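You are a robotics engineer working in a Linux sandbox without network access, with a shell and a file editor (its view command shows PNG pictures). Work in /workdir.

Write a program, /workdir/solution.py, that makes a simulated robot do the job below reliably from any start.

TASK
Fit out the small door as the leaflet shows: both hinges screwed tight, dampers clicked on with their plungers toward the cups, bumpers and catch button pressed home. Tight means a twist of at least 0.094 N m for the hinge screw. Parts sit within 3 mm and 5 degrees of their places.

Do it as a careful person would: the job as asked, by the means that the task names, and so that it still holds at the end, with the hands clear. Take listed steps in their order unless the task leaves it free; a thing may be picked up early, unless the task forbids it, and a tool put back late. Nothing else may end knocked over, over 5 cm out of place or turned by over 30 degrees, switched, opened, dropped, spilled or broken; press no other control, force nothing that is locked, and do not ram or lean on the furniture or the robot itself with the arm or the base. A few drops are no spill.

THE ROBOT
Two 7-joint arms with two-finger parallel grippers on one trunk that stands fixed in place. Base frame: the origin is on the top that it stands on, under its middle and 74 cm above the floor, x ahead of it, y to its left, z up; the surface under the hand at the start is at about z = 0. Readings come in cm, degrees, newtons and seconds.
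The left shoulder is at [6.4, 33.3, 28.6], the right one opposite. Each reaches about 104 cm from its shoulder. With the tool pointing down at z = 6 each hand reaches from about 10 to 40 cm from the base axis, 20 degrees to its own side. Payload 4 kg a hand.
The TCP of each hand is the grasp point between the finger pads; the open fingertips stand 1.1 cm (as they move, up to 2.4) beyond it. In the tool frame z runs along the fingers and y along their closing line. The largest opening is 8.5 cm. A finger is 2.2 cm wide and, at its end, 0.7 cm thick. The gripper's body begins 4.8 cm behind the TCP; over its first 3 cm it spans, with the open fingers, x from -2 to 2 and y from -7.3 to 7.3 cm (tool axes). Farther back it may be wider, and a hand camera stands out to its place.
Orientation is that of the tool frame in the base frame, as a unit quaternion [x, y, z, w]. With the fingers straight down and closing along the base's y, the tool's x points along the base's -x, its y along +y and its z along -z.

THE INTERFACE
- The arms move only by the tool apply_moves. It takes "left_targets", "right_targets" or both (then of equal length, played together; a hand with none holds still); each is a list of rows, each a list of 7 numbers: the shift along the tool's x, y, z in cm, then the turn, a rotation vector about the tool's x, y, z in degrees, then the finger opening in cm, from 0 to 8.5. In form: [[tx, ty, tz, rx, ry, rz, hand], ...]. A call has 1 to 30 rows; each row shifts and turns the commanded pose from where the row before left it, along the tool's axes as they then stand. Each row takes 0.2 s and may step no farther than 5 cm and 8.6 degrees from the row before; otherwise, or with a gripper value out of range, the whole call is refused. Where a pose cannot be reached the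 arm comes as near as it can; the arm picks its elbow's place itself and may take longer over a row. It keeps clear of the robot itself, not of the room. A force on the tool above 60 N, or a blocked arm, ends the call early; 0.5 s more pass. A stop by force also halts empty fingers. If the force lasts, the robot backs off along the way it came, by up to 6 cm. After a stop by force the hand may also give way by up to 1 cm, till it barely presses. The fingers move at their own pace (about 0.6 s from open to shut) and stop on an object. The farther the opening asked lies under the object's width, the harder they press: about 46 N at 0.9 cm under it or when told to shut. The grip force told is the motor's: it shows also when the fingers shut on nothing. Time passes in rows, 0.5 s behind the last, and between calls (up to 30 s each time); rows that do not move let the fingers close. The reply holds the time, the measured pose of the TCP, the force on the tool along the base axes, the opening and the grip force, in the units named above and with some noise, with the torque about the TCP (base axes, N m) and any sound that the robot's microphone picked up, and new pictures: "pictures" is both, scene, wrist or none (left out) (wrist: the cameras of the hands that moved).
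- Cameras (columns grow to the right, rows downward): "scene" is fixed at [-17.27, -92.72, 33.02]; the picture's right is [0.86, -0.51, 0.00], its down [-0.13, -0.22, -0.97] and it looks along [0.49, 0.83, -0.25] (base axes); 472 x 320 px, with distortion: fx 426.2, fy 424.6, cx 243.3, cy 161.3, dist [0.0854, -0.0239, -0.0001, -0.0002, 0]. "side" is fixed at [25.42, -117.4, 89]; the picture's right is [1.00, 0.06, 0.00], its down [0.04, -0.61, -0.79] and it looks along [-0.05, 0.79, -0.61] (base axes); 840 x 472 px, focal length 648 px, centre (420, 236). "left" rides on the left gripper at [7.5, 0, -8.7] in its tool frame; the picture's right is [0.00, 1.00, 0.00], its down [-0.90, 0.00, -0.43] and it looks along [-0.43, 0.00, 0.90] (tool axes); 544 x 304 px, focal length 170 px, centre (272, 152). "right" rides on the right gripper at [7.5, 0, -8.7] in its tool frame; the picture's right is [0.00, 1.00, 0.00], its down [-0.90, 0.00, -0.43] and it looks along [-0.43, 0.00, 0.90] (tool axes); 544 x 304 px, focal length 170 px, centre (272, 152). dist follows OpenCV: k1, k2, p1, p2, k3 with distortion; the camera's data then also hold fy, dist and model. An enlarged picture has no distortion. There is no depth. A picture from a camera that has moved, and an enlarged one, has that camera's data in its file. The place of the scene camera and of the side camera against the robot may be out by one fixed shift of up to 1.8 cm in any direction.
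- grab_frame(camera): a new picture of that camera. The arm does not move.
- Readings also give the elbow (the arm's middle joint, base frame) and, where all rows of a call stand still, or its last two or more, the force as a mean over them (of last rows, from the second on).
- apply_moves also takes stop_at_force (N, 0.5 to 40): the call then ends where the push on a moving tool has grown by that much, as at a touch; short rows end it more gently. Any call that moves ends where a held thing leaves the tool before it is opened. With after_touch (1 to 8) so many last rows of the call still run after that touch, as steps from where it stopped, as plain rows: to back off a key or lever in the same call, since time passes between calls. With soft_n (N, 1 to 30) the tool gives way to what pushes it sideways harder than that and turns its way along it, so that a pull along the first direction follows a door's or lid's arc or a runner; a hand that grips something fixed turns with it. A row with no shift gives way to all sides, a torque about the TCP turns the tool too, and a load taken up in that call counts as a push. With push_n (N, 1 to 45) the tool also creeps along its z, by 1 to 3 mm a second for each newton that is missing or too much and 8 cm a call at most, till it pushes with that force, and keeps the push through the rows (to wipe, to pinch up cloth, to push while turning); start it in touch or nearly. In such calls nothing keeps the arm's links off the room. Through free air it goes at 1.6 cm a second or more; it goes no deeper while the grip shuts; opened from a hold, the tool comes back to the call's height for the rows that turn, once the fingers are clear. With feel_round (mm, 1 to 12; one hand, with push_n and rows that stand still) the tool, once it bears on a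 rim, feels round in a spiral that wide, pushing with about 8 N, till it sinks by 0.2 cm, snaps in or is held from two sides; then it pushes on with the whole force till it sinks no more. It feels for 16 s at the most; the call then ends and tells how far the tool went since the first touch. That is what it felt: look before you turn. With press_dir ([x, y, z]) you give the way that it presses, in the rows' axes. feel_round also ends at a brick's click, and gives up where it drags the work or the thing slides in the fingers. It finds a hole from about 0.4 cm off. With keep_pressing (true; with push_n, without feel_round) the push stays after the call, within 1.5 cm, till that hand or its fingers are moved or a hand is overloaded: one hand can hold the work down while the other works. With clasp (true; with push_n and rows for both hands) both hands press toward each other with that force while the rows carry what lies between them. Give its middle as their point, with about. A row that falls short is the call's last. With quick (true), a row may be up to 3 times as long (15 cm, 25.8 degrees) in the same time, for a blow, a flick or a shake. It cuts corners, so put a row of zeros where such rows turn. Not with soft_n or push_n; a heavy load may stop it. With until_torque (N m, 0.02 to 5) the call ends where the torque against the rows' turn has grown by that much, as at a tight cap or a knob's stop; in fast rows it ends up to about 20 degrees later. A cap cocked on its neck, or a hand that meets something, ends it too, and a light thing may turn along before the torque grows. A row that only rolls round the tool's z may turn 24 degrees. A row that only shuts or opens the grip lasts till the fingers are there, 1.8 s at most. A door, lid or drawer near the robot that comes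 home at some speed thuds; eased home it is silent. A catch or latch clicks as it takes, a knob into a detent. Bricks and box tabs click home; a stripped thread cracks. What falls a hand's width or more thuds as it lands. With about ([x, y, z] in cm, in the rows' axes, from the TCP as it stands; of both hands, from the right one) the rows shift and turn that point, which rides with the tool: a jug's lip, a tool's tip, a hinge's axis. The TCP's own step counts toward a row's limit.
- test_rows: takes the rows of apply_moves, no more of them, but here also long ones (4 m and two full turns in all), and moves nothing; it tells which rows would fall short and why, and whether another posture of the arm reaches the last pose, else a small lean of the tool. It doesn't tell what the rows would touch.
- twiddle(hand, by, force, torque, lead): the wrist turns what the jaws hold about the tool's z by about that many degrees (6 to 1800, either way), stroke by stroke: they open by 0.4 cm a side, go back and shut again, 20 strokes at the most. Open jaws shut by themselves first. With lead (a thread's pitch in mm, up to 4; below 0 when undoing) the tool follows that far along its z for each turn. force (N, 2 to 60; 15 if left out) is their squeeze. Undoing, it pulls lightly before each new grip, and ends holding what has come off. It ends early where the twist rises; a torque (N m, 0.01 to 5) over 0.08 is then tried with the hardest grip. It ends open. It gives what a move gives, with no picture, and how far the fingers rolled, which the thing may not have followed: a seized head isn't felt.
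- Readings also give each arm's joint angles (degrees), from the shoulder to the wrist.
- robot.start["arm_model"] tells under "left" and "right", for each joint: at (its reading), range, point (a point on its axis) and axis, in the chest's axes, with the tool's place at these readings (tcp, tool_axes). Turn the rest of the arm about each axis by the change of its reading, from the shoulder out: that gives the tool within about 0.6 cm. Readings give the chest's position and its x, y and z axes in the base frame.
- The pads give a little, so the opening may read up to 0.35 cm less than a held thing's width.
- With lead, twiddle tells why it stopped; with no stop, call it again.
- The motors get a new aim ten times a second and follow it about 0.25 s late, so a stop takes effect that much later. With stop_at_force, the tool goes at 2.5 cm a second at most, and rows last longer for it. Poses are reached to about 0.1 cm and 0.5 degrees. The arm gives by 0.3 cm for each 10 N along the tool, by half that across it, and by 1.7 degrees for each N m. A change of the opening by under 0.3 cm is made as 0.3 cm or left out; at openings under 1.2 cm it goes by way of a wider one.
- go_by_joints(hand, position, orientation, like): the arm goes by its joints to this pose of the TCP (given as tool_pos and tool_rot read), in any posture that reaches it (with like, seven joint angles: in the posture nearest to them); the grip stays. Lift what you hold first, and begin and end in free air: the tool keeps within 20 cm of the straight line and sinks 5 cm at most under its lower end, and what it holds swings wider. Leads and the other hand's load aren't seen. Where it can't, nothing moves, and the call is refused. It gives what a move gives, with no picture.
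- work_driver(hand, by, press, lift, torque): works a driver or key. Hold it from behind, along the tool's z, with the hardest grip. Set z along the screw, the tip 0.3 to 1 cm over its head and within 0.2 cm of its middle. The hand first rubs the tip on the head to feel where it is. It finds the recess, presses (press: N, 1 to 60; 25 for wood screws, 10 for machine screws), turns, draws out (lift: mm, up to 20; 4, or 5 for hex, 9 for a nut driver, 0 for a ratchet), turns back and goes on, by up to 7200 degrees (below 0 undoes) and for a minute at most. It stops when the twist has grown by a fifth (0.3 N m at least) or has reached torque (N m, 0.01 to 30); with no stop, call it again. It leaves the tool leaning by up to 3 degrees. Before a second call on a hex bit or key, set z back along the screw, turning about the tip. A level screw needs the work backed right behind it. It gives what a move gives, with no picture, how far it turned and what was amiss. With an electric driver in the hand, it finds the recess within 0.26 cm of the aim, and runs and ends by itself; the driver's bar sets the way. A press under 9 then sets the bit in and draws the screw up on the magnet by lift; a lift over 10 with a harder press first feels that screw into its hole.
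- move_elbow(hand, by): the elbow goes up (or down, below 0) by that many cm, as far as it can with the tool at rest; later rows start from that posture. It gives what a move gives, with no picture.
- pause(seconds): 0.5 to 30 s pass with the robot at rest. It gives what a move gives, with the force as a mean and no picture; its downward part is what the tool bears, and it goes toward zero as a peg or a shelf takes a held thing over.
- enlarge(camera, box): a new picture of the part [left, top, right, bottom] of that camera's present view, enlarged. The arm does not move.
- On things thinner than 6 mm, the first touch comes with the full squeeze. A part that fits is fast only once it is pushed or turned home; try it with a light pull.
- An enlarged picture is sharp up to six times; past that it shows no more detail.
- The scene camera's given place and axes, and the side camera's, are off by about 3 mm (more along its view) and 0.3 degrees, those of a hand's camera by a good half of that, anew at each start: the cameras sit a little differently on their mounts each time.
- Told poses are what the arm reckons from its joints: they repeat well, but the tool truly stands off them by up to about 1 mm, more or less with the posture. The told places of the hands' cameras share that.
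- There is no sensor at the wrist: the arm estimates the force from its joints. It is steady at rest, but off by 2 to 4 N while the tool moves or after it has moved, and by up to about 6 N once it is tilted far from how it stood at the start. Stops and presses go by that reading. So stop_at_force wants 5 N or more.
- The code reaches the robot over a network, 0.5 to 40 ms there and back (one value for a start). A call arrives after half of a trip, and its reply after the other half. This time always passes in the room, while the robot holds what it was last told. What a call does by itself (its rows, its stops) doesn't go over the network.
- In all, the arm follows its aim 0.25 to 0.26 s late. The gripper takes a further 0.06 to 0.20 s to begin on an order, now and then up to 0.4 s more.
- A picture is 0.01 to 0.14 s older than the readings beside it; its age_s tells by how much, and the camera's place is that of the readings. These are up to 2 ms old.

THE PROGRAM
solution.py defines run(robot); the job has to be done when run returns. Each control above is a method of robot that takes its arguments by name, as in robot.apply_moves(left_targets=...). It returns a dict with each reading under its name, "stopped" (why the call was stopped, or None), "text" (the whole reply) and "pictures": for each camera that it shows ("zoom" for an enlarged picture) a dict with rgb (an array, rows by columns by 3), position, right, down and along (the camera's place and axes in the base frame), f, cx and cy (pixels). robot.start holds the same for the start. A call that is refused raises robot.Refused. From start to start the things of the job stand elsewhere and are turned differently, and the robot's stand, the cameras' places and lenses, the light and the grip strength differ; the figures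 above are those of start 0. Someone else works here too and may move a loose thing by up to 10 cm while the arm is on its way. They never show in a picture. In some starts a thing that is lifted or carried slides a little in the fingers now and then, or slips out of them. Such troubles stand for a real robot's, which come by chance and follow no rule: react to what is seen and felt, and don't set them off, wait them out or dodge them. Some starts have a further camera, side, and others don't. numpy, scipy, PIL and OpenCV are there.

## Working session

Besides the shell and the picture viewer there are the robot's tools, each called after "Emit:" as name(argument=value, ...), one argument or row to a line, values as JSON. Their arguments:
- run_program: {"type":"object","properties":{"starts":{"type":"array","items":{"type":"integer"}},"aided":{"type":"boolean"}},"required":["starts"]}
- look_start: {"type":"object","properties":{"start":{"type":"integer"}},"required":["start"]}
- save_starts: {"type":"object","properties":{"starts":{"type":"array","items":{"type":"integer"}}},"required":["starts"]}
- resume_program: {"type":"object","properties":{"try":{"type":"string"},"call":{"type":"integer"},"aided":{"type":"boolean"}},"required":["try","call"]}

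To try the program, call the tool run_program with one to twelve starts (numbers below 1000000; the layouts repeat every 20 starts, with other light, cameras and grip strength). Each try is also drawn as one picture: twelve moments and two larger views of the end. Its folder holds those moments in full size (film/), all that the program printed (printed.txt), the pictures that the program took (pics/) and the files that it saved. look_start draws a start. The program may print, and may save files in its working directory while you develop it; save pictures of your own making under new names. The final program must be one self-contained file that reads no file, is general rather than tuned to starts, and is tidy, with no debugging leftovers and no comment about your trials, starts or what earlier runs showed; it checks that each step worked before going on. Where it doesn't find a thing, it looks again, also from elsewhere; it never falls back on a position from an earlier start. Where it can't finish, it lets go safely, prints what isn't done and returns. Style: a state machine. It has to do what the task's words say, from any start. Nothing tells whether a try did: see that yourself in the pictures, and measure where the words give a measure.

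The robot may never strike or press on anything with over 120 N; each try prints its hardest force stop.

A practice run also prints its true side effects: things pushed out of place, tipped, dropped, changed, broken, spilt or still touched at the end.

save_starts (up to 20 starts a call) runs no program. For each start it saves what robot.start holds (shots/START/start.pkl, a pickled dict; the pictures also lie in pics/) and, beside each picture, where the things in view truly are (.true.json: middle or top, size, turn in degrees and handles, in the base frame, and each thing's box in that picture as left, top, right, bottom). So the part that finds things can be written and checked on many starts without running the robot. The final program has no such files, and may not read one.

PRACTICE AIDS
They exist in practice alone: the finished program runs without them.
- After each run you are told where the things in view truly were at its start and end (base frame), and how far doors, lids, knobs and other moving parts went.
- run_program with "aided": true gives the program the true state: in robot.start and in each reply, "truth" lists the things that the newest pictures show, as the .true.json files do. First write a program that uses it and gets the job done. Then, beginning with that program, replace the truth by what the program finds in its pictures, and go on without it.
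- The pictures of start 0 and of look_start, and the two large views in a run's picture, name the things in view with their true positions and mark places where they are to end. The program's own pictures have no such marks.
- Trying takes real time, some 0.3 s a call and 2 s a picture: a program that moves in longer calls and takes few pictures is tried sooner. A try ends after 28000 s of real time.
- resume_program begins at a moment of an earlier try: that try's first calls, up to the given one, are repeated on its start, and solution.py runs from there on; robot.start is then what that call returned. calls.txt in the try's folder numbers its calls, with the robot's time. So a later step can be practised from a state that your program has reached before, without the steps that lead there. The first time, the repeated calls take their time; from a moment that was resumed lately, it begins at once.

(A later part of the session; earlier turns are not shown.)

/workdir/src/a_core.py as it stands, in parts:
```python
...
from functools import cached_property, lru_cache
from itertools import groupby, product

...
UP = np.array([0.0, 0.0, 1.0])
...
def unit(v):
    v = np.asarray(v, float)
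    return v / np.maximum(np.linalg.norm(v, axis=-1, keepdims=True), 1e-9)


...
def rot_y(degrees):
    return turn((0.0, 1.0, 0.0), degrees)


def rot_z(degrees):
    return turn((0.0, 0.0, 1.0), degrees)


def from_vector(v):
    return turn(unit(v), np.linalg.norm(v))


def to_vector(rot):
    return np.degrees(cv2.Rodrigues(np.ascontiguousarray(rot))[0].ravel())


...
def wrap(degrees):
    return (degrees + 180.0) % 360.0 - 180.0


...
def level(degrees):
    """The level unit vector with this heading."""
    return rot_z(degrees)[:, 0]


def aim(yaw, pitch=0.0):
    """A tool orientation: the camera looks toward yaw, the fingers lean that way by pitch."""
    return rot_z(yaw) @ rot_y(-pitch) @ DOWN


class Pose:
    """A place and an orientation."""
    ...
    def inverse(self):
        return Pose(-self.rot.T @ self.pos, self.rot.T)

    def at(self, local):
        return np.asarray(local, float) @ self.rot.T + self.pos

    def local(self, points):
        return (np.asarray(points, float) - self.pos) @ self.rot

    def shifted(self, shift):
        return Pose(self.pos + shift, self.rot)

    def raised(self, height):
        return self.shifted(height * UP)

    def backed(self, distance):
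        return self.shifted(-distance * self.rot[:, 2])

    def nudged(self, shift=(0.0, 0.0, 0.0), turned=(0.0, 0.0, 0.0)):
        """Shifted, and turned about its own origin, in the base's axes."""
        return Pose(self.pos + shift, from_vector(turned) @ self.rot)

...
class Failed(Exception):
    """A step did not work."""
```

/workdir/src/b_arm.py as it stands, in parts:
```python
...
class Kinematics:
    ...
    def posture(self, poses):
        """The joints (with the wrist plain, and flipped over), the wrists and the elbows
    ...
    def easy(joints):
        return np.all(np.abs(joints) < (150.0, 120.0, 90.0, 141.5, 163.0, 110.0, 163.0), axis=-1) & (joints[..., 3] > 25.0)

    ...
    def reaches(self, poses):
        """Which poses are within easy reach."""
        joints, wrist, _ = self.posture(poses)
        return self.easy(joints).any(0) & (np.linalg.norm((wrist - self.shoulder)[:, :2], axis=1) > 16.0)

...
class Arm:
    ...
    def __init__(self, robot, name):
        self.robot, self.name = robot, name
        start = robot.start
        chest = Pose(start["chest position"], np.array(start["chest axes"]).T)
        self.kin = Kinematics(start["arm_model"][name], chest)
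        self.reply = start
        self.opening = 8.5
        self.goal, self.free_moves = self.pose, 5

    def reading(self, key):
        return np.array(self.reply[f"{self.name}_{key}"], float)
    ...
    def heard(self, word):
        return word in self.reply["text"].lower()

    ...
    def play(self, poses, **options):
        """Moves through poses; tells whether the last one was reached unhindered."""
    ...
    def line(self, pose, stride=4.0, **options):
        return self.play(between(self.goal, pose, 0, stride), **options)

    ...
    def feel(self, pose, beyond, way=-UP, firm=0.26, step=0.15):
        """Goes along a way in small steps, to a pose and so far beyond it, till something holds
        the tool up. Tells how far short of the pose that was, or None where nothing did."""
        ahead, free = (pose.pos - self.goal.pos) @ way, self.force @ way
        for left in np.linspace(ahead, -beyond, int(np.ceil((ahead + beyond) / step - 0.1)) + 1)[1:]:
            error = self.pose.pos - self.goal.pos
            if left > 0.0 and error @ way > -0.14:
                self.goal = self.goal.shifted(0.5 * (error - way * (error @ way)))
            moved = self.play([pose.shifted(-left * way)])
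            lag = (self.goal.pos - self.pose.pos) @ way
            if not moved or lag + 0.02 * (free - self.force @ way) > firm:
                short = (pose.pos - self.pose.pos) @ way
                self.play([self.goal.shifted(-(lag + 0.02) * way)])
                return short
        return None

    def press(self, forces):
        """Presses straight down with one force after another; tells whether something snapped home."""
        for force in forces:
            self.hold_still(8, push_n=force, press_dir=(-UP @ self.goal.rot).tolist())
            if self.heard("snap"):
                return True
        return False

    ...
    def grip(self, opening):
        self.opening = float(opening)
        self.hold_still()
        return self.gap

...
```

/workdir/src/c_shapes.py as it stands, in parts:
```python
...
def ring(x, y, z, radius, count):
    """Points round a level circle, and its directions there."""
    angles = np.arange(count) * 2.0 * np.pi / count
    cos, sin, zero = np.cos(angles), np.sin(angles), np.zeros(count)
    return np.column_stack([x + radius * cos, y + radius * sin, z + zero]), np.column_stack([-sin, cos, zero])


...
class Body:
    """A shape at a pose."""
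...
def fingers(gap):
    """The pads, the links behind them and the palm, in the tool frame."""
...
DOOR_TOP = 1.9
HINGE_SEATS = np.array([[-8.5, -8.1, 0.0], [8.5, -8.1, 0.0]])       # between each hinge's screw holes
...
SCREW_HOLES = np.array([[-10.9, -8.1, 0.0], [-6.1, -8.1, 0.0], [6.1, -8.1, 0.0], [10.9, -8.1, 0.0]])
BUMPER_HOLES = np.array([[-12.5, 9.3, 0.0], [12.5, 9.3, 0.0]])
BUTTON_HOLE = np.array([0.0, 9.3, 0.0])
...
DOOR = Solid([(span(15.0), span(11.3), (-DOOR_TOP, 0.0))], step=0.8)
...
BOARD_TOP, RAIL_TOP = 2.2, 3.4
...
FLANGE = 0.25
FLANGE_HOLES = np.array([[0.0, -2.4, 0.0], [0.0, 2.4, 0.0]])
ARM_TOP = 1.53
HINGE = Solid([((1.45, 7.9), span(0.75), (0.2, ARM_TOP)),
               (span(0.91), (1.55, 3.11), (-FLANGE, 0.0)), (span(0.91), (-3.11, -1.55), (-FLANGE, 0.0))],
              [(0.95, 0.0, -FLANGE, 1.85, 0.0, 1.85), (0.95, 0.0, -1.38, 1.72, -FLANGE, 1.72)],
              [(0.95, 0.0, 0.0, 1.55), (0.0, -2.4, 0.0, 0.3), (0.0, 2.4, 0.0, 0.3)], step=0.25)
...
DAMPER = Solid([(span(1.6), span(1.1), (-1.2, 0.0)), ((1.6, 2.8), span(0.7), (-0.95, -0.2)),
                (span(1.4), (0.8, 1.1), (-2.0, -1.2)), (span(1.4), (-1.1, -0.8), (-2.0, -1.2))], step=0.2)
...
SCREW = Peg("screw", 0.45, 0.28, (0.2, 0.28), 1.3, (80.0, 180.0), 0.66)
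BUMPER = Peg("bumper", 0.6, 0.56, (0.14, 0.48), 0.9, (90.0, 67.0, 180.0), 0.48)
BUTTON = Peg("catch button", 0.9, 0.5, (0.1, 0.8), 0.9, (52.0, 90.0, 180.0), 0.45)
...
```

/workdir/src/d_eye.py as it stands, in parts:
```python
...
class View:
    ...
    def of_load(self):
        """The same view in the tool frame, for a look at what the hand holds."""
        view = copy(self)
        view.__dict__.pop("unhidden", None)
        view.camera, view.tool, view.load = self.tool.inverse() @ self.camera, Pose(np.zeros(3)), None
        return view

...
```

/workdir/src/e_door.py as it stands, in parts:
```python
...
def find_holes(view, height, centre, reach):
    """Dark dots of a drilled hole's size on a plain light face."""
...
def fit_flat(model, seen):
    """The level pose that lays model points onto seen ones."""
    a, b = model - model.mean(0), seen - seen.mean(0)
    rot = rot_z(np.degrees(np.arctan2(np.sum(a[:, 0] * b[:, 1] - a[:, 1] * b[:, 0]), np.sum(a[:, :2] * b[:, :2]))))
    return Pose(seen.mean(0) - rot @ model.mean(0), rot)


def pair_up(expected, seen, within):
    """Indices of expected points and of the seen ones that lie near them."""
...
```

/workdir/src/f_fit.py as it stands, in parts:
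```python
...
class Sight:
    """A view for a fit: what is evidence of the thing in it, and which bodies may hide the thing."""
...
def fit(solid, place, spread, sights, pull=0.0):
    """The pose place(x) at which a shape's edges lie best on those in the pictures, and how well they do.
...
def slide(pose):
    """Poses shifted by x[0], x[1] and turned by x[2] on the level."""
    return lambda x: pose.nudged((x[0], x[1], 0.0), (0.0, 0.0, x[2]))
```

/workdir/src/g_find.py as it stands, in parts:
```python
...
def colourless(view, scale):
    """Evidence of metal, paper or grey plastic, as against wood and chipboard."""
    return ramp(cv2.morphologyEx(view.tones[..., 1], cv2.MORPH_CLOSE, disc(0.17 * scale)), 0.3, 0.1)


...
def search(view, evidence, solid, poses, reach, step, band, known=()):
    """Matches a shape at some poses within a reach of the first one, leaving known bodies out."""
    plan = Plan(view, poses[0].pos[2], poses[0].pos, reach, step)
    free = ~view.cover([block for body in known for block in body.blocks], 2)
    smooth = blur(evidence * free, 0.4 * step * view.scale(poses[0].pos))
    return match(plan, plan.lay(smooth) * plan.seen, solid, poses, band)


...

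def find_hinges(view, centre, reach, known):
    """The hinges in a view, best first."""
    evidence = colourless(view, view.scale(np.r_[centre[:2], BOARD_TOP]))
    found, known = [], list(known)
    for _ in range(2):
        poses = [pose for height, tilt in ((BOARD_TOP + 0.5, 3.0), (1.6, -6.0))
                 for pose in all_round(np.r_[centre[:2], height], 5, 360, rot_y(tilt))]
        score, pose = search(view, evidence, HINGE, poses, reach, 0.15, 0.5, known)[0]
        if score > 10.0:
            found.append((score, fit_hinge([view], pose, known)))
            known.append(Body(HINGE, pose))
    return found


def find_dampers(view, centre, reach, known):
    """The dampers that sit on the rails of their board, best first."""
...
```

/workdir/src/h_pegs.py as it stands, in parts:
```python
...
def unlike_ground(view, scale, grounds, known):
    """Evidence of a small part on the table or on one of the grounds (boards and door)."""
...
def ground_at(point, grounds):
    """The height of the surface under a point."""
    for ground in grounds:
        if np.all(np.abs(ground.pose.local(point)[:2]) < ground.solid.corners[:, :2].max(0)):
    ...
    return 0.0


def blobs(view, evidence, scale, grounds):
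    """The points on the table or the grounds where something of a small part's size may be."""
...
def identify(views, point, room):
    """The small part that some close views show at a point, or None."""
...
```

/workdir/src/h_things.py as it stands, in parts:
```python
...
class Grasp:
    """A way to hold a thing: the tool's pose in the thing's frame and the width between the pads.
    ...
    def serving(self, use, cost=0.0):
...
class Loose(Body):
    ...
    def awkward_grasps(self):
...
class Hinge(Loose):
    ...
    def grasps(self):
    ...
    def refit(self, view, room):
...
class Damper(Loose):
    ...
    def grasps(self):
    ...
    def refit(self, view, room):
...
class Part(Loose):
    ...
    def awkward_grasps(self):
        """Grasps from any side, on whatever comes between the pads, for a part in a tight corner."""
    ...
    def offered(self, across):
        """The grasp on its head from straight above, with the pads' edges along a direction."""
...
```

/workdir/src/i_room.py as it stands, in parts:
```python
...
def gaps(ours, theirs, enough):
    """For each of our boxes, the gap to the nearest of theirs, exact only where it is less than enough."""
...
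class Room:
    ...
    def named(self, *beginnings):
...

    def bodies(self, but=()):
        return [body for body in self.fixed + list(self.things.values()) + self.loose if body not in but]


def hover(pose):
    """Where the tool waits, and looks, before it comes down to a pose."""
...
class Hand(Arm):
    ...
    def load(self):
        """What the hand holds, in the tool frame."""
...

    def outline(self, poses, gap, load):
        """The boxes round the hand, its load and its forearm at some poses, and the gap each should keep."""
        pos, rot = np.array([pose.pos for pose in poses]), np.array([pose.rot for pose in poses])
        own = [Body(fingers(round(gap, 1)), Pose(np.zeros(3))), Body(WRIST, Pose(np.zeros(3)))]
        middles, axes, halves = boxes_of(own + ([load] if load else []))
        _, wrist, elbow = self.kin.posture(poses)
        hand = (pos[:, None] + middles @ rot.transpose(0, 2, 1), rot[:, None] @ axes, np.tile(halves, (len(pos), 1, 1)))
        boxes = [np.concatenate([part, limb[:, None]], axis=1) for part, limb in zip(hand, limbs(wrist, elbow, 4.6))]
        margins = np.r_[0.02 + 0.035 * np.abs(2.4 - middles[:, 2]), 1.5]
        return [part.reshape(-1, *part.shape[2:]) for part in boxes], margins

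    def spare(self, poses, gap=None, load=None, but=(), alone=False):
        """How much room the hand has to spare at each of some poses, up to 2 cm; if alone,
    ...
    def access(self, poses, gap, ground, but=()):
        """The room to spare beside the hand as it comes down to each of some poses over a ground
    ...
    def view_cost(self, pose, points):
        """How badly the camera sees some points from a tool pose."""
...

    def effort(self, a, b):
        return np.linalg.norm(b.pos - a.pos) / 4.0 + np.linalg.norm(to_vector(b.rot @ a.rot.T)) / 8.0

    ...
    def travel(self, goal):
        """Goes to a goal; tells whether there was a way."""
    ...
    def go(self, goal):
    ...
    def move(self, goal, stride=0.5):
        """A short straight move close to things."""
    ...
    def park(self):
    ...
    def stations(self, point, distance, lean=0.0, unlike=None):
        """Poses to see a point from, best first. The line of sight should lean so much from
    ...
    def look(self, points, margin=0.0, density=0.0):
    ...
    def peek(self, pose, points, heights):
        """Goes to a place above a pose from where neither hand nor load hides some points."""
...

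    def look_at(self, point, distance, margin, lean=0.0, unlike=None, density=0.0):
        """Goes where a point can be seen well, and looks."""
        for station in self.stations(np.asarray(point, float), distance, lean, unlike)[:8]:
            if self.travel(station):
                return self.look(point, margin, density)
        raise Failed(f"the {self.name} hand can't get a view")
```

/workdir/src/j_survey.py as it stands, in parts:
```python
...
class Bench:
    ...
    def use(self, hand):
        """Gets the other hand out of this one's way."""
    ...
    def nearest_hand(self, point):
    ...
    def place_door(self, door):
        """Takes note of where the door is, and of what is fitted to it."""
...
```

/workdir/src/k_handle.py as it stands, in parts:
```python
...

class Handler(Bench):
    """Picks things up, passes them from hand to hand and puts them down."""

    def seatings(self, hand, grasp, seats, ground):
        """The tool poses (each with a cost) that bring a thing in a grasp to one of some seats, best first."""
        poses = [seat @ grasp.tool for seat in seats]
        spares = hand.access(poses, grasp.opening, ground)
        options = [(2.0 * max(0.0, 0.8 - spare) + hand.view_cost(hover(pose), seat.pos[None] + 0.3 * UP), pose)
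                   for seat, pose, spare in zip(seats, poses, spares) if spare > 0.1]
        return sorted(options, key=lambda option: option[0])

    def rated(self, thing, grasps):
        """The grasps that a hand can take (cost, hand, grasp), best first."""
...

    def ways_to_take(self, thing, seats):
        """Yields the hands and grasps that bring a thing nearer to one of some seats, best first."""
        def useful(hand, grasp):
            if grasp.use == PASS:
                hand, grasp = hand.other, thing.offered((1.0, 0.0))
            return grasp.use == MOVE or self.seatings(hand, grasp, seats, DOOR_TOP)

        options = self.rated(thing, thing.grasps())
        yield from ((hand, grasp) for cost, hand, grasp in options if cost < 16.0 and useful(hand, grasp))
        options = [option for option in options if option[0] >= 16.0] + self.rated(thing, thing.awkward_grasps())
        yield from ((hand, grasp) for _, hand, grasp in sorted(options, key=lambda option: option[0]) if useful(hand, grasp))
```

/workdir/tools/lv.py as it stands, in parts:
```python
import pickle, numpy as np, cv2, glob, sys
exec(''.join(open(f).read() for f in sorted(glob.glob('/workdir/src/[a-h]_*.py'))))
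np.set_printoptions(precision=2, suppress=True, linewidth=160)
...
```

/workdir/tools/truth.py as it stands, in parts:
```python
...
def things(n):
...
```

```bash
cd /workdir; python3 - <<'E'
def sub(f, a, b, n=1):
    s=open(f).read(); assert a in s, (f, a[:50]); open(f,'w').write(s.replace(a,b,n))
sub('src/i_room.py','''    def look_at(self, point, distance, margin, lean=0.0, unlike=None, density=0.0):
        """Goes where a point can be seen well, and looks."""
        for station in self.stations(np.asarray(point, float), distance, lean, unlike)[:8]:
            if self.travel(station):
                return self.look(point, margin, density)
        raise Failed(f"the {self.name} hand can't get a view")
''','''    def look_at(self, point, distance, margin, lean=0.0, unlike=None, density=0.0):
        """Goes where a point can be seen well, and looks; None where there is no such place."""
        self.other.park()
        for station in self.stations(np.asarray(point, float), distance, lean, unlike)[:8]:
            if self.travel(station):
                return self.look(point, margin, density)
        return None
''')
s=open('src/g_find.py').read()
s=s.replace('''def find_hinges(view''','''def fit_seated_hinge(view, seat, known):
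    """The seat of a hinge in the door. Until it is screwed down, its arm sags a little."""
    def place(x):
        return slide(seat)(x) @ Pose((0.9, 0.0, 0.0), rot_y(1.5 + x[3])) @ Pose((-0.9, 0.0, 0.0))

    pose, score = fit(HINGE, place, (0.6, 0.6, 4.0, 2.0), [Sight(view, None, known)])
    return Pose(np.r_[pose.pos[:2], seat.pos[2]], rot_z(pose.yaw)), score


def fit_door(view, guess, known):
    """The door's pose from its outline, or None."""
    evidence = colourless(view, view.scale(guess.pos))
    poses = [guess.nudged(turned=(0.0, 0.0, yaw)) for yaw in range(-40, 41, 2)]
    score, pose = search(view, evidence, DOOR, poses, 32.0, 0.3, 1.5, known)[0]
    return fit(DOOR, slide(pose), (0.5, 0.5, 2.5), [Sight(view, evidence, known, 0.5)])[0] if score > 300.0 else None


def find_hinges(view''')
open('src/g_find.py','w').write(s)
open('src/f_fit.py','a').write('''

def fit_held(solid, grasp, views, spread, touch=None):
    """The tool's pose in the frame of a thing that it holds, and how well that fits the views. The thing
    may have shifted and turned between the pads; at the tool pose touch, its lowest point lay on the door."""
    hold = grasp.tool.inverse()
    pivot = hold.at(grasp.point)

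    def place(x):
        rot = from_vector(x[3:])
        pose = Pose(pivot + x[:3] + rot @ (hold.pos - pivot), rot @ hold.rot)
        if touch is not None:
            pose = pose.shifted((DOOR_TOP - (touch @ pose).at(solid.corners)[:, 2].min()) * UP @ touch.rot)
        return pose

    pose, score = fit(solid, place, spread, [Sight(view.of_load()) for view in views], 0.01)
    return pose.inverse(), score
''')
E
cat > src/j_track.py <<'E'


# ----------------------------------------------------------------------------- keeping track of loose things

class Finder(Bench):
    """Finds the loose things, and finds them again when they are not where they were."""

    def sweep(self, near):
        """Yields views from above, each with its middle: first round a place, then all over the table."""
        close = [np.array([near[0] + x, near[1] + y, 0.0]) for x, y in ((-7, 0), (7, 0), (0, -12), (0, 12))]
        far = [np.array([x, y, 0.0]) for x in (16.0, 30.0, 44.0) for y in (-54.0, -36.0, -18.0, 0.0, 18.0, 36.0)]
        for point in close + sorted(far, key=lambda point: np.linalg.norm(point[:2] - near[:2])):
            view = self.nearest_hand(point).look_at(point, 35.0, 17.0, density=16.0)
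            if view:
                yield view, point

    def closer(self, point, distance, margin, lean, unlike=None):
        """A close view of a point by whichever hand can get one."""
        hand = self.nearest_hand(point)
        return (hand.look_at(point, distance, margin, lean, unlike)
                or hand.other.look_at(point, distance, margin, lean, unlike))

    def spot_large(self, view, middle):
        """Takes note of the hinges and dampers in a view."""
        room = self.room
        for _, (pose, _) in find_hinges(view, middle, 22.0, room.fittings + room.loose + room.named("door")):
            close = self.closer(pose.at((3.0, 0.0, 0.0)), 24.0, 5.5, 30.0, view)
            pose, score = fit_hinge([close, view], pose, room.fittings) if close else (pose, 0.0)
            if score > Hinge.likeness:
                room.loose.append(Hinge(pose, ground_at(pose.at((1.0, 0.0, 0.0)), room.grounds)))
        for _, (pose, score) in find_dampers(view, middle, 22.0, room.fittings + room.loose + room.named("door")):
            if score > Damper.likeness:
                room.loose.append(Damper(pose, BOARD_TOP))

    def spot_small(self, view, middle, checked):
        """Takes a close look at whatever in a view may be a small part and was not yet checked."""
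        room, scale = self.room, view.scale(middle)
        evidence = unlike_ground(view, scale, room.grounds, room.fittings + room.loose)
        for point in sorted(blobs(view, evidence, scale, room.grounds), key=lambda point: point[1]):
            if np.linalg.norm(point - middle) < 20.0 and all(np.linalg.norm(point - other) > 1.2 for other in checked):
                checked.append(point)
                self.inspect(point)

    def inspect(self, point):
        """Takes note of the small part that rests near a point, if there is one."""
        first = self.closer(point + 0.4 * UP, 21.0, 2.6, 10.0)
        second = first and self.closer(point + 0.4 * UP, 21.0, 2.6, 45.0, first)
        part = first and identify([view for view in (first, second) if view], point, self.room)
        if part:
            self.room.loose[:] = [thing for thing in self.room.loose if np.linalg.norm(thing.pose.pos - part.pose.pos) > 0.7]
            self.room.loose.append(part)
        return part

    def known(self, name):
        return [thing for thing in self.room.loose if thing.name == name]

    def find(self, name, near):
        """Looks round until a loose thing of some name is known."""
        checked = []
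        for view, middle in self.sweep(near):
            if name in ("hinge", "damper"):
                self.spot_large(view, middle)
            else:
                self.spot_small(view, middle, checked)
            if self.known(name):
                return
        raise Failed(f"no {name} found")

    def find_door_again(self, hand):
        door = self.things["door"].pose
        known = [body for body in self.room.fittings if body not in self.room.named("fitted")]
        for lean in (0.0, 20.0):
            view = hand.look_at(door.pos, 42.0, 26.0, lean, density=10.0)
            pose = view and fit_door(view, door, known)
            if pose:
                return self.place_door(pose)
        raise Failed("the door is not to be found")
E
python3 - <<'E'
s=open('/workdir/src/k_handle.py').read()
s=s.replace('class Handler(Bench):','class Handler(Finder):')
s=s.replace('''+ hand.view_cost(hover(pose), seat.pos[None] + 0.3 * UP), pose)
''','''+ hand.view_cost(hover(pose), seat.pos[None] + 0.3 * UP)
                    + 0.02 * hand.effort(hand.goal, pose), pose)
''')
i=s.index('    def ways_to_take')
s=s[:i]+'''    def ways_to_take(self, thing, seats):
        """Yields the ways (cost, hand, grasp) that bring a thing nearer to one of some seats, best first."""
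        def useful(hand, grasp):
            if grasp.use == PASS:
                hand, grasp = hand.other, thing.offered((1.0, 0.0))
            return self.seatings(hand, grasp, seats, DOOR_TOP)

        def sift(options):
            return (way for way in sorted(options, key=lambda way: way[0]) if way[2].use == MOVE or useful(*way[1:]))

        options = self.rated(thing, thing.grasps())
        yield from sift(way for way in options if way[0] < 16.0)
        yield from sift([way for way in options if way[0] >= 16.0] + self.rated(thing, thing.awkward_grasps()))
        yield from ((cost + 20.0, hand, grasp.serving(MOVE)) for cost, hand, grasp in options)

    def pick(self, hand, thing, grasp):
        """Takes a thing up."""
        thing.tried.append((hand, (thing.pose @ grasp.tool).rot))
        self.use(hand).grip(grasp.opening)
        hand.go(hover(thing.pose @ grasp.tool).raised(thing.standoff))
        if thing.refit(hand.look(thing.pose.at(thing.solid.corners), 0.9), self.room) < thing.likeness:
            raise Lost(thing, thing.pose.pos, "is not where it was")
        self.come_down(hand, thing, grasp)
        width = hand.grip(0.0)
        if not max(0.3, grasp.width - 0.7) < width < grasp.width + 0.45:
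            hand.grip(grasp.opening)
            raise Lost(thing, thing.pose.pos, "did not come between the fingers")
        grasp.tool = thing.pose.inverse() @ hand.pose.shifted(hand.goal.rot[:, 1] * hand.pose.local(thing.pose.at(grasp.point))[1])
        hand.held, hand.grasp = thing, grasp
        self.room.forget(thing)
        hand.line(hand.goal.raised(thing.lift), 0.3 * thing.lift, stop_at_force=25.0)
        hand.check_load()

    def come_down(self, hand, thing, grasp):
        """Brings the open fingers round a thing. Next to a wall they come down
        a little away from it, and where they must nearly touch the ground they feel for it."""
        pose = thing.pose @ grasp.tool
        shifts = [np.zeros(3)] + [0.45 * unit(np.cross(UP, side * pose.rot[:, 1])) for side in (-1, 1)]
        shifts += [side * 0.15 * unit(pose.rot[:, 1] * (1, 1, 0)) for side in (-1, 1)]
        spares = hand.access([pose.shifted(shift) for shift in shifts], grasp.opening, thing.ground, [thing])
        aside = pose.shifted(shifts[np.argmax(spares) if 0.0 < np.max(spares) - 0.1 > spares[0] < 0.4 else 0])
        low = thing.pose.at(grasp.tips)[:, 2].min() - thing.ground < 0.15
        if thing.standoff:
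            hand.move(hover(aside), 1.0)
        hand.move(aside.raised(1.0))
        hand.move(aside.raised(0.5), 0.25)
        short = hand.feel(aside, 0.3 if low else 0.0, firm=0.26)
        if short is not None and short > 0.3:
            raise Failed(f"the fingers can't get down to the {thing.name}")
        hand.line(Pose(np.r_[pose.pos[:2], hand.goal.pos[2] + 0.04 * low], pose.rot), 0.12, stop_at_force=7.0)

    def let_go(self, hand):
        """Opens the fingers and takes the hand up."""
        lift = hand.held.lift
        hand.grip(hand.grasp.opening)
        hand.held = hand.grasp = None
        hand.move(hand.goal.raised(lift))

    def set_down(self, hand, seats):
        """Puts the load down on the door's free middle, turned so that it can be taken better."""
        thing, door = hand.held, self.things["door"].pose
        height = thing.pose.pos[2] - thing.pose.at(thing.whole.corners)[:, 2].min()
        spots = [door.at((x, y, height)) for x, y in product((-7.0, 0.0, 7.0), (-1.0, 4.0))]
        spots = [spot for spot in spots if all(np.linalg.norm(spot - other.pose.pos) > 5.0 for other in self.room.loose)]
        rests = [Pose(spot, rot_z(yaw) @ thing.pose.rot) for spot in spots for yaw in range(0, 360, 30)]
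        options = self.seatings(hand, hand.grasp, rests, DOOR_TOP)
        options.sort(key=lambda option: option[0] + 0.1 * np.linalg.norm(option[1].pos[:2] - (33.0, 0.0)))

        def laid(pose):
            twin = copy(thing)
            twin.pose, twin.ground, twin.tried = pose @ hand.grasp.tool.inverse(), DOOR_TOP, []
            return twin

        def helps(pose):
            return next(self.ways_to_take(laid(pose), seats), (99.0,))[0] < 10.0

        poses = [pose for _, pose in options[:24]]
        for pose in chain(filter(helps, poses), poses):
            if hand.travel(pose.raised(1.5)):
                hand.check_load()
                hand.move(pose.raised(0.6), 0.3)
                hand.feel(pose, 0.8)
                thing = laid(pose)
                self.let_go(hand)
                self.room.loose.append(thing)
                return thing
        raise Failed(f"there is no room to put the {thing.name} down")

    def meetings(self, giver):
        """Yields the giver's pose, the taker's pose and the taker's grasp for passing a part over, best first."""
        taker, offers = giver.other, [giver.held.offered(side * giver.grasp.tool.rot[:, 1]) for side in (-1, 1)]
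        rots = [rot_z(yaw) @ rot_y(tilt) @ rot_z(roll) for yaw in range(0, 360, 30)
                for tilt in (35.0, 50.0, 65.0, 90.0) for roll in range(0, 360, 30)]
        rots = [rot for rot in rots if (rot @ giver.grasp.tool.rot)[2, 2] < 0.1 and rot[1, 2] * taker.side > -0.1]
        options = []
        for x, y, z in product((26.0, 33.0), (-8.0, 4.0), (11.0, 20.0)):
            parts = [Pose((x, y, z), rot) for rot in rots]
            gives = [part @ giver.grasp.tool for part in parts]
            for offer in offers:
                takes = [part @ offer.tool for part in parts]
                costs = giver.strain(gives) + taker.strain(takes) + taker.strain([take.backed(4.0) for take in takes])
                options += [(cost + 0.1 * z + 0.03 * giver.effort(giver.goal, give), give, take, offer)
                            for cost, give, take in zip(costs, gives, takes) if cost < 50.0]
        for _, give, take, offer in sorted(options, key=lambda option: option[0])[:300]:
            boxes = giver.outline([give], giver.gap, giver.load)[0]
            if (giver.spare([give, give.backed(4.0)], alone=True).min() > 1.2
                    and taker.spare([take, take.backed(4.0)], offer.opening, alone=True).min() > 1.2
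                    and gaps(taker.outline([take.backed(3.0)], offer.opening, None)[0], boxes, 3.0).min() > 1.5):
                yield give, take, offer

    def pass_over(self, giver):
        """Passes a part that is held by its stem to the other hand, which takes its head."""
        taker, part = giver.other, giver.held
        for give, take, offer in islice(self.meetings(giver), 12):
            self.use(giver)
            taker.grip(offer.opening)
            aside = 4.5 * take.rot[:, 1] * np.sign(take.rot[:, 1] @ give.rot[:, 2] + 1e-6)
            if giver.travel(give) and taker.travel(take.backed(3.0).shifted(aside)):
                break
        else:
            raise Failed("the hands find no place to meet")
        guess = giver.pose @ giver.load.pose
        views = [taker.look(guess.pos, 2.0)]
        taker.move(take.backed(3.0), 1.5)
        views.append(taker.look(guess.pos, 2.0))
        giver.reply = taker.reply
        giver.check_load()
        seen, score = fit_offered(part.peg, guess, views, Body(fingers(round(giver.gap, 1)), giver.pose))
        if score < part.likeness:
            raise Failed(f"the {part.name} is not where the {giver.name} hand should hold it")
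        take = seen @ offer.tool
        taker.move(take.backed(0.9))
        taker.feel(take, 0.0, take.rot[:, 2])
        if abs(taker.grip(0.0) - offer.width) > 0.2:
            taker.grip(offer.opening)
            taker.move(taker.goal.backed(3.0))
            raise Failed(f"the {taker.name} hand missed the {part.name}'s head")
        giver.grip(giver.grasp.opening + 0.3)
        taker.held, taker.grasp, giver.held, giver.grasp = part, offer, None, None
        giver.move(giver.goal.backed(4.0), 1.0)
        giver.park()
        return taker
'''
open('/workdir/src/k_handle.py','w').write(s)
def sub(f, a, b, n=1):
    f='/workdir/'+f; s=open(f).read(); assert a in s, (f, a[:50]); open(f,'w').write(s.replace(a,b,n))
sub('src/a_core.py','import groupby, product','import chain, groupby, islice, product')
sub('src/a_core.py','''    """A step did not work."""
''','''    """A step did not work."""


class Lost(Failed):
    """A thing is gone from where it was, near some place."""

    def __init__(self, thing, near, how):
        super().__init__(f"the {thing.name} {how}")
        self.thing, self.near = thing, near
''')
sub('src/i_room.py','''    def bodies(self''','''    def forget(self, thing):
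        self.loose[:] = [other for other in self.loose if other is not thing]

    def bodies(self''')
sub('src/i_room.py','''    def outline(self''','''    def check_load(self):
        if self.held and self.gap < max(0.3, self.grasp.width - 0.8):
            thing, self.held, self.grasp = self.held, None, None
            raise Lost(thing, self.pose.pos, "slipped out of the fingers")

    def outline(self''')
sub('src/i_room.py','''    def effort(self''','''    def strain(self, poses):
        """How near to their limits some poses take the joints; 100 where they are out of easy reach."""
        joints = self.kin.posture(poses)[0]
        strain = np.sum((joints[..., 3:] / (141.0, 163.0, 110.0, 163.0)) ** 4, axis=-1) + [[0.0], [0.5]]
        return np.where(self.kin.reaches(poses), np.where(self.kin.easy(joints), strain, 100.0).min(0), 100.0)

    def effort(self''')
open('/workdir/src/h_pegs.py','a').write('''

def fit_offered(peg, guess, views, holder):
    """The pose of a part that the other hand holds out by its stem, and how well it fits the views."""
    def place(x):
        return guess @ Pose(x[:3], from_vector((x[3], x[4], 0.0)))

    return fit(peg.solid, place, (0.5, 0.5, 0.5, 8.0, 8.0), [Sight(view, None, [holder]) for view in views], 0.02)
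''')
E
cat > src/l_fit.py <<'E'


# ----------------------------------------------------------------------------- fitting things to the door

class Place:
    """Where a thing goes: a seat on the door or on a fitted hinge, and the marks there that the camera aims by."""

    def __init__(self, name, number, base, seat, marks, peg=None):
        self.name, self.label, self.base, self.seat, self.peg = name, f"{name} {number}", base, seat, peg
        self.marks = np.atleast_2d(marks)


def leaflet_places():
    """The places in the leaflet's order. A small part's seat is where its tip is level with the door's face."""
    hinges = [Place("hinge", k + 1, "door", Pose(HINGE_SEATS[k] + FLANGE * UP, rot_z(-90.0)), SCREW_HOLES[2 * k:2 * k + 2])
              for k in range(2)]
    screws = [Place("screw", 2 * k + j + 1, f"fitted hinge {k + 1}", Pose(hole + (SCREW.tip - FLANGE) * UP), hole, SCREW)
              for k in range(2) for j, hole in enumerate(FLANGE_HOLES)]
    dampers = [Place("damper", k + 1, f"fitted hinge {k + 1}", Pose((4.9, 0.0, 2.87), rot_z(180.0)),
                     np.vstack([FLANGE_HOLES, (7.2, 0.0, ARM_TOP)])) for k in range(2)]
    bumpers = [Place("bumper", k + 1, "door", Pose(hole + BUMPER.tip * UP), hole, BUMPER) for k, hole in enumerate(BUMPER_HOLES)]
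    button = Place(BUTTON.name, 1, "door", Pose(BUTTON_HOLE + BUTTON.tip * UP), BUTTON_HOLE, BUTTON)
    return hinges + screws + dampers + bumpers + [button]


# Where else to try when a thing does not go in where it was aimed.
PROBES = [np.zeros(3)] + [reach * level(way + 150.0 * reach) for reach in (0.12, 0.22) for way in range(0, 360, 60)]


class Fitter(Handler):
    """Fits what a hand holds to its place."""

    def seats(self, place):
        seat = self.things[place.base].pose @ place.seat
        return [seat.nudged(turned=(0.0, 0.0, yaw)) for yaw in range(0, 360, 20 if place.peg else 360)]

    def bring(self, hand, place, grasp, height):
        """Takes the hand to above a place. Gives the function that tells the tool's pose at the seat."""
        base = self.things[place.base]
        for _, pose in self.seatings(self.use(hand), grasp, self.seats(place), DOOR_TOP)[:8]:
            if hand.travel(pose.raised(height)):
                hand.check_load()
                seat = base.pose.inverse() @ pose @ grasp.tool.inverse()
                return lambda: base.pose @ seat @ grasp.tool
        raise Failed(f"the {hand.name} hand can't get to the place of {place.label}")

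    def locate(self, place, view):
        """Corrects where the door is by a close view of a place on it; tells whether the view shows that place."""
        base, door = self.things[place.base], self.things["door"].pose
        if base.solid is HINGE:
            pose, score = fit_seated_hinge(view, base.pose, [body for body in self.room.fittings if body is not base])
            if score > 0.4:
                self.place_door(door.shifted(pose.pos - base.pose.pos))
                base.pose = pose
            return score > 0.4
        marks = door.at(place.marks)
        holes = find_holes(view, DOOR_TOP, marks.mean(0), 4.5)
        ours, theirs = pair_up(marks, holes, 1.0)
        if len(ours) == len(marks):
            change = fit_flat(marks, holes[theirs])
            turned = abs(change.yaw) > 0.8
            self.place_door(change @ door if turned else door.shifted(holes[theirs].mean(0) - marks.mean(0)))
        return len(ours) == len(marks)

    def sight(self, hand, place, seated, heights):
        """Looks at a place past the load, and finds the door anew if the place is not there."""
        for attempt in range(3):
            marks = self.things[place.base].pose.at(place.marks)
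            around = np.vstack([ring(*mark, 0.8, 8)[0] for mark in marks])
            hand.peek(seated(), around, np.array(heights) + 1.5 * attempt)
            base = self.things[place.base]
            shown = [around, hand.goal.at(hand.load.pose.at(hand.held.whole.middles))]
            shown += [base.pose.at(FLANGE_HOLES)] * (base.solid is HINGE)
            view = hand.look(np.vstack(shown), 1.1, 40.0)
            hand.check_load()
            if self.locate(place, view):
                return view
            if attempt == 1:
                self.find_door_again(hand)
        raise Failed(f"the place of {place.label} is not to be seen")

    def gauge(self, hand, views, spread, touch=None):
        """Corrects how the load sits in the hand, and tells by how many degrees that turned it."""
        tool, score = fit_held(hand.held.whole, hand.grasp, views, spread, touch)
        if score < 0.35:
            raise Failed(f"the {hand.held.name} does not sit in the hand as it should")
        turned = np.linalg.norm(to_vector(tool.rot.T @ hand.grasp.tool.rot))
        hand.grasp.tool = tool
        return turned

    def sink(self, hand, pose, above, beyond, enough, firm=0.26):
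        """Lowers the load from above a pose until it stops less than enough short of it, trying round about."""
        for probe in PROBES:
            hand.move(pose.shifted(probe).raised(above))
            short = hand.feel(pose.shifted(probe), beyond, firm=firm)
            hand.check_load()
            if short is None or short < enough:
                return
            hand.move(Pose(np.r_[hand.goal.pos[:2], max(pose.pos[2] + above, hand.goal.pos[2] + 0.2)], pose.rot))
        raise Failed(f"the {hand.held.name} does not go in")

    def note(self, place, solid, height=0.0):
        """Takes note of a thing at its place."""
        body = self.things[f"fitted {place.label}"] = Body(solid, self.seats(place)[0].raised(height))
        return body

    def fit_hinge(self, hand, place):
        seated = self.bring(hand, place, hand.grasp, 4.0)
        views = [hand.look(hand.goal.at(hand.load.pose.at(HINGE.corners)), 0.5, 35.0)]
        views.append(self.sight(hand, place, seated, (2.5, 4.0, 6.0)))
        self.gauge(hand, views, (0.7, 0.1, 0.4, 1.0, 8.0, 1.0))
        hand.go(seated().raised(2.6))
        self.sink(hand, seated(), 1.6, 0.3, 0.25, 0.45)
        self.let_go(hand)
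        hinge = self.note(place, HINGE)
        view = hand.look(hinge.pose.at(HINGE.corners), 0.5, 35.0)
        pose, score = fit_seated_hinge(view, hinge.pose, [])
        if score < 0.4 or np.linalg.norm(pose.pos - hinge.pose.pos) > 0.4 or abs(wrap(pose.yaw - hinge.pose.yaw)) > 3.0:
            del self.things[f"fitted {place.label}"]
            raise Lost(Hinge(pose, DOOR_TOP), pose.pos, "does not sit in its cup")
        hinge.pose = pose

    def fit_damper(self, hand, place):
        seated = self.bring(hand, place, hand.grasp, 3.0)
        views = [hand.look(hand.goal.at(hand.load.pose.at(DAMPER.corners)), 0.5)]
        views.append(self.sight(hand, place, seated, (1.5, 3.0, 5.0)))
        self.gauge(hand, views, (0.6, 0.1, 0.3, 1.0, 8.0, 1.0))
        hand.go(seated().raised(2.0))
        self.sink(hand, seated(), 1.1, 0.0, 0.5, 0.5)
        if not (hand.snapped or hand.press((15.0, 25.0, 35.0, 45.0))):
            raise Failed("the damper does not click on")
        self.let_go(hand)
        self.note(place, DAMPER)

    def fit_peg(self, hand, place):
        """Sets a small part in its hole. A tap on the door's face beside it tells where its tip is."""
        part, door = hand.held, self.things["door"]
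        seated = self.bring(hand, place, hand.grasp, 2.0)
        views = [self.sight(hand, place, seated, (1.3, 2.2, 3.5))]
        inward = -np.sign(door.pose.local(seated().pos)[1]) * door.pose.rot[:, 1]
        for _ in range(3):
            tap = seated().shifted(1.9 * inward)
            hand.go(tap.raised(1.4))
            hand.move(tap.raised(0.7), 0.35)
            if hand.feel(tap, 0.8) is None:
                raise Failed(f"the {part.name} does not stand out of the fingers")
            touch = hand.touch
            views.append(hand.look(hand.goal.at(hand.load.pose.pos), 2.0))
            hand.move(hand.goal.raised(0.9))
            if self.gauge(hand, views[-2:], (0.5, 0.08, 0.01, 6.0, 14.0, 0.1), touch) < 4.0:
                break
        if part.peg is SCREW:
            self.sink(hand, seated(), 0.75, 0.2, 0.15)
        else:
            self.sink(hand, seated().raised(-0.6), 1.05, 0.0, 0.3)
        self.let_go(hand)
        body = self.note(place, part.peg.solid, 0.0 if part.peg is SCREW else -0.75)
        view = hand.look(body.pose.pos, 2.2)
        if fit_standing(part.peg, body.pose, view) < 0.4:
            del self.things[f"fitted {place.label}"]
            raise Lost(part, body.pose.pos, "does not stand in its hole")

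    def press_home(self, hand, place):
        """Presses a bumper or button home with the shut fingertips."""
        peg = place.peg
        hand.grip(0.0)
        body = self.things.pop(f"fitted {place.label}")
        try:
            seated = self.bring(hand, place, Grasp(aim(0.0), (0.0, 0.0, peg.top - 0.9), 0.0, 0.0, 0.0, 0.0), 2.0)
        finally:
            self.things[f"fitted {place.label}"] = body
        hand.move(seated().raised(1.0))
        if hand.feel(seated(), 0.3) is None:
            raise Failed(f"{place.label} is not in its hole")
        snapped = hand.snapped or hand.press((15.0, 25.0, 35.0, 45.0))
        proud = hand.pose.pos[2] - seated().pos[2]
        hand.move(hand.goal.raised(2.5))
        if not snapped and proud > 0.1:
            raise Failed(f"{place.label} does not go home")
E
cat >> src/h_pegs.py <<'E'


def fit_standing(peg, pose, view):
    """How well a view shows a part standing upright near a pose."""
    return fit(peg.cap, slide(pose), (0.25, 0.25, 0.1), [Sight(view)])[1]
E
python3 - <<'E'
def sub(f, a, b, n=1):
    f='/workdir/'+f; s=open(f).read(); assert a in s, (f, a[:50]); open(f,'w').write(s.replace(a,b,n))
sub('src/b_arm.py','''        ahead, free = (pose.pos - self.goal.pos) @ way, self.force @ way
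''','''        ahead, free, self.snapped = (pose.pos - self.goal.pos) @ way, self.force @ way, False
''')
sub('src/b_arm.py','''            lag = (self.goal.pos - self.pose.pos) @ way
            if not moved or lag + 0.02 * (free - self.force @ way) > firm:
                short = (pose.pos - self.pose.pos) @ way
                self.play([self.goal.shifted(-(lag + 0.02) * way)])
                return short
''','''            lag = (self.goal.pos - self.pose.pos) @ way
            self.snapped |= self.heard("snap")
            if not moved or lag + 0.02 * (free - self.force @ way) > firm:
                self.touch = self.pose
                self.play([self.goal.shifted(-(lag + 0.02) * way)])
                return (pose.pos - self.touch.pos) @ way
''')
sub('src/b_arm.py','''        self.goal, self.free_moves = self.pose, 5
''','''        self.goal, self.free_moves = self.pose, 5
        self.touch, self.snapped = None, False      # where it was last held up, and whether something snapped on the way
''')
E
```

```text
(no output)
```

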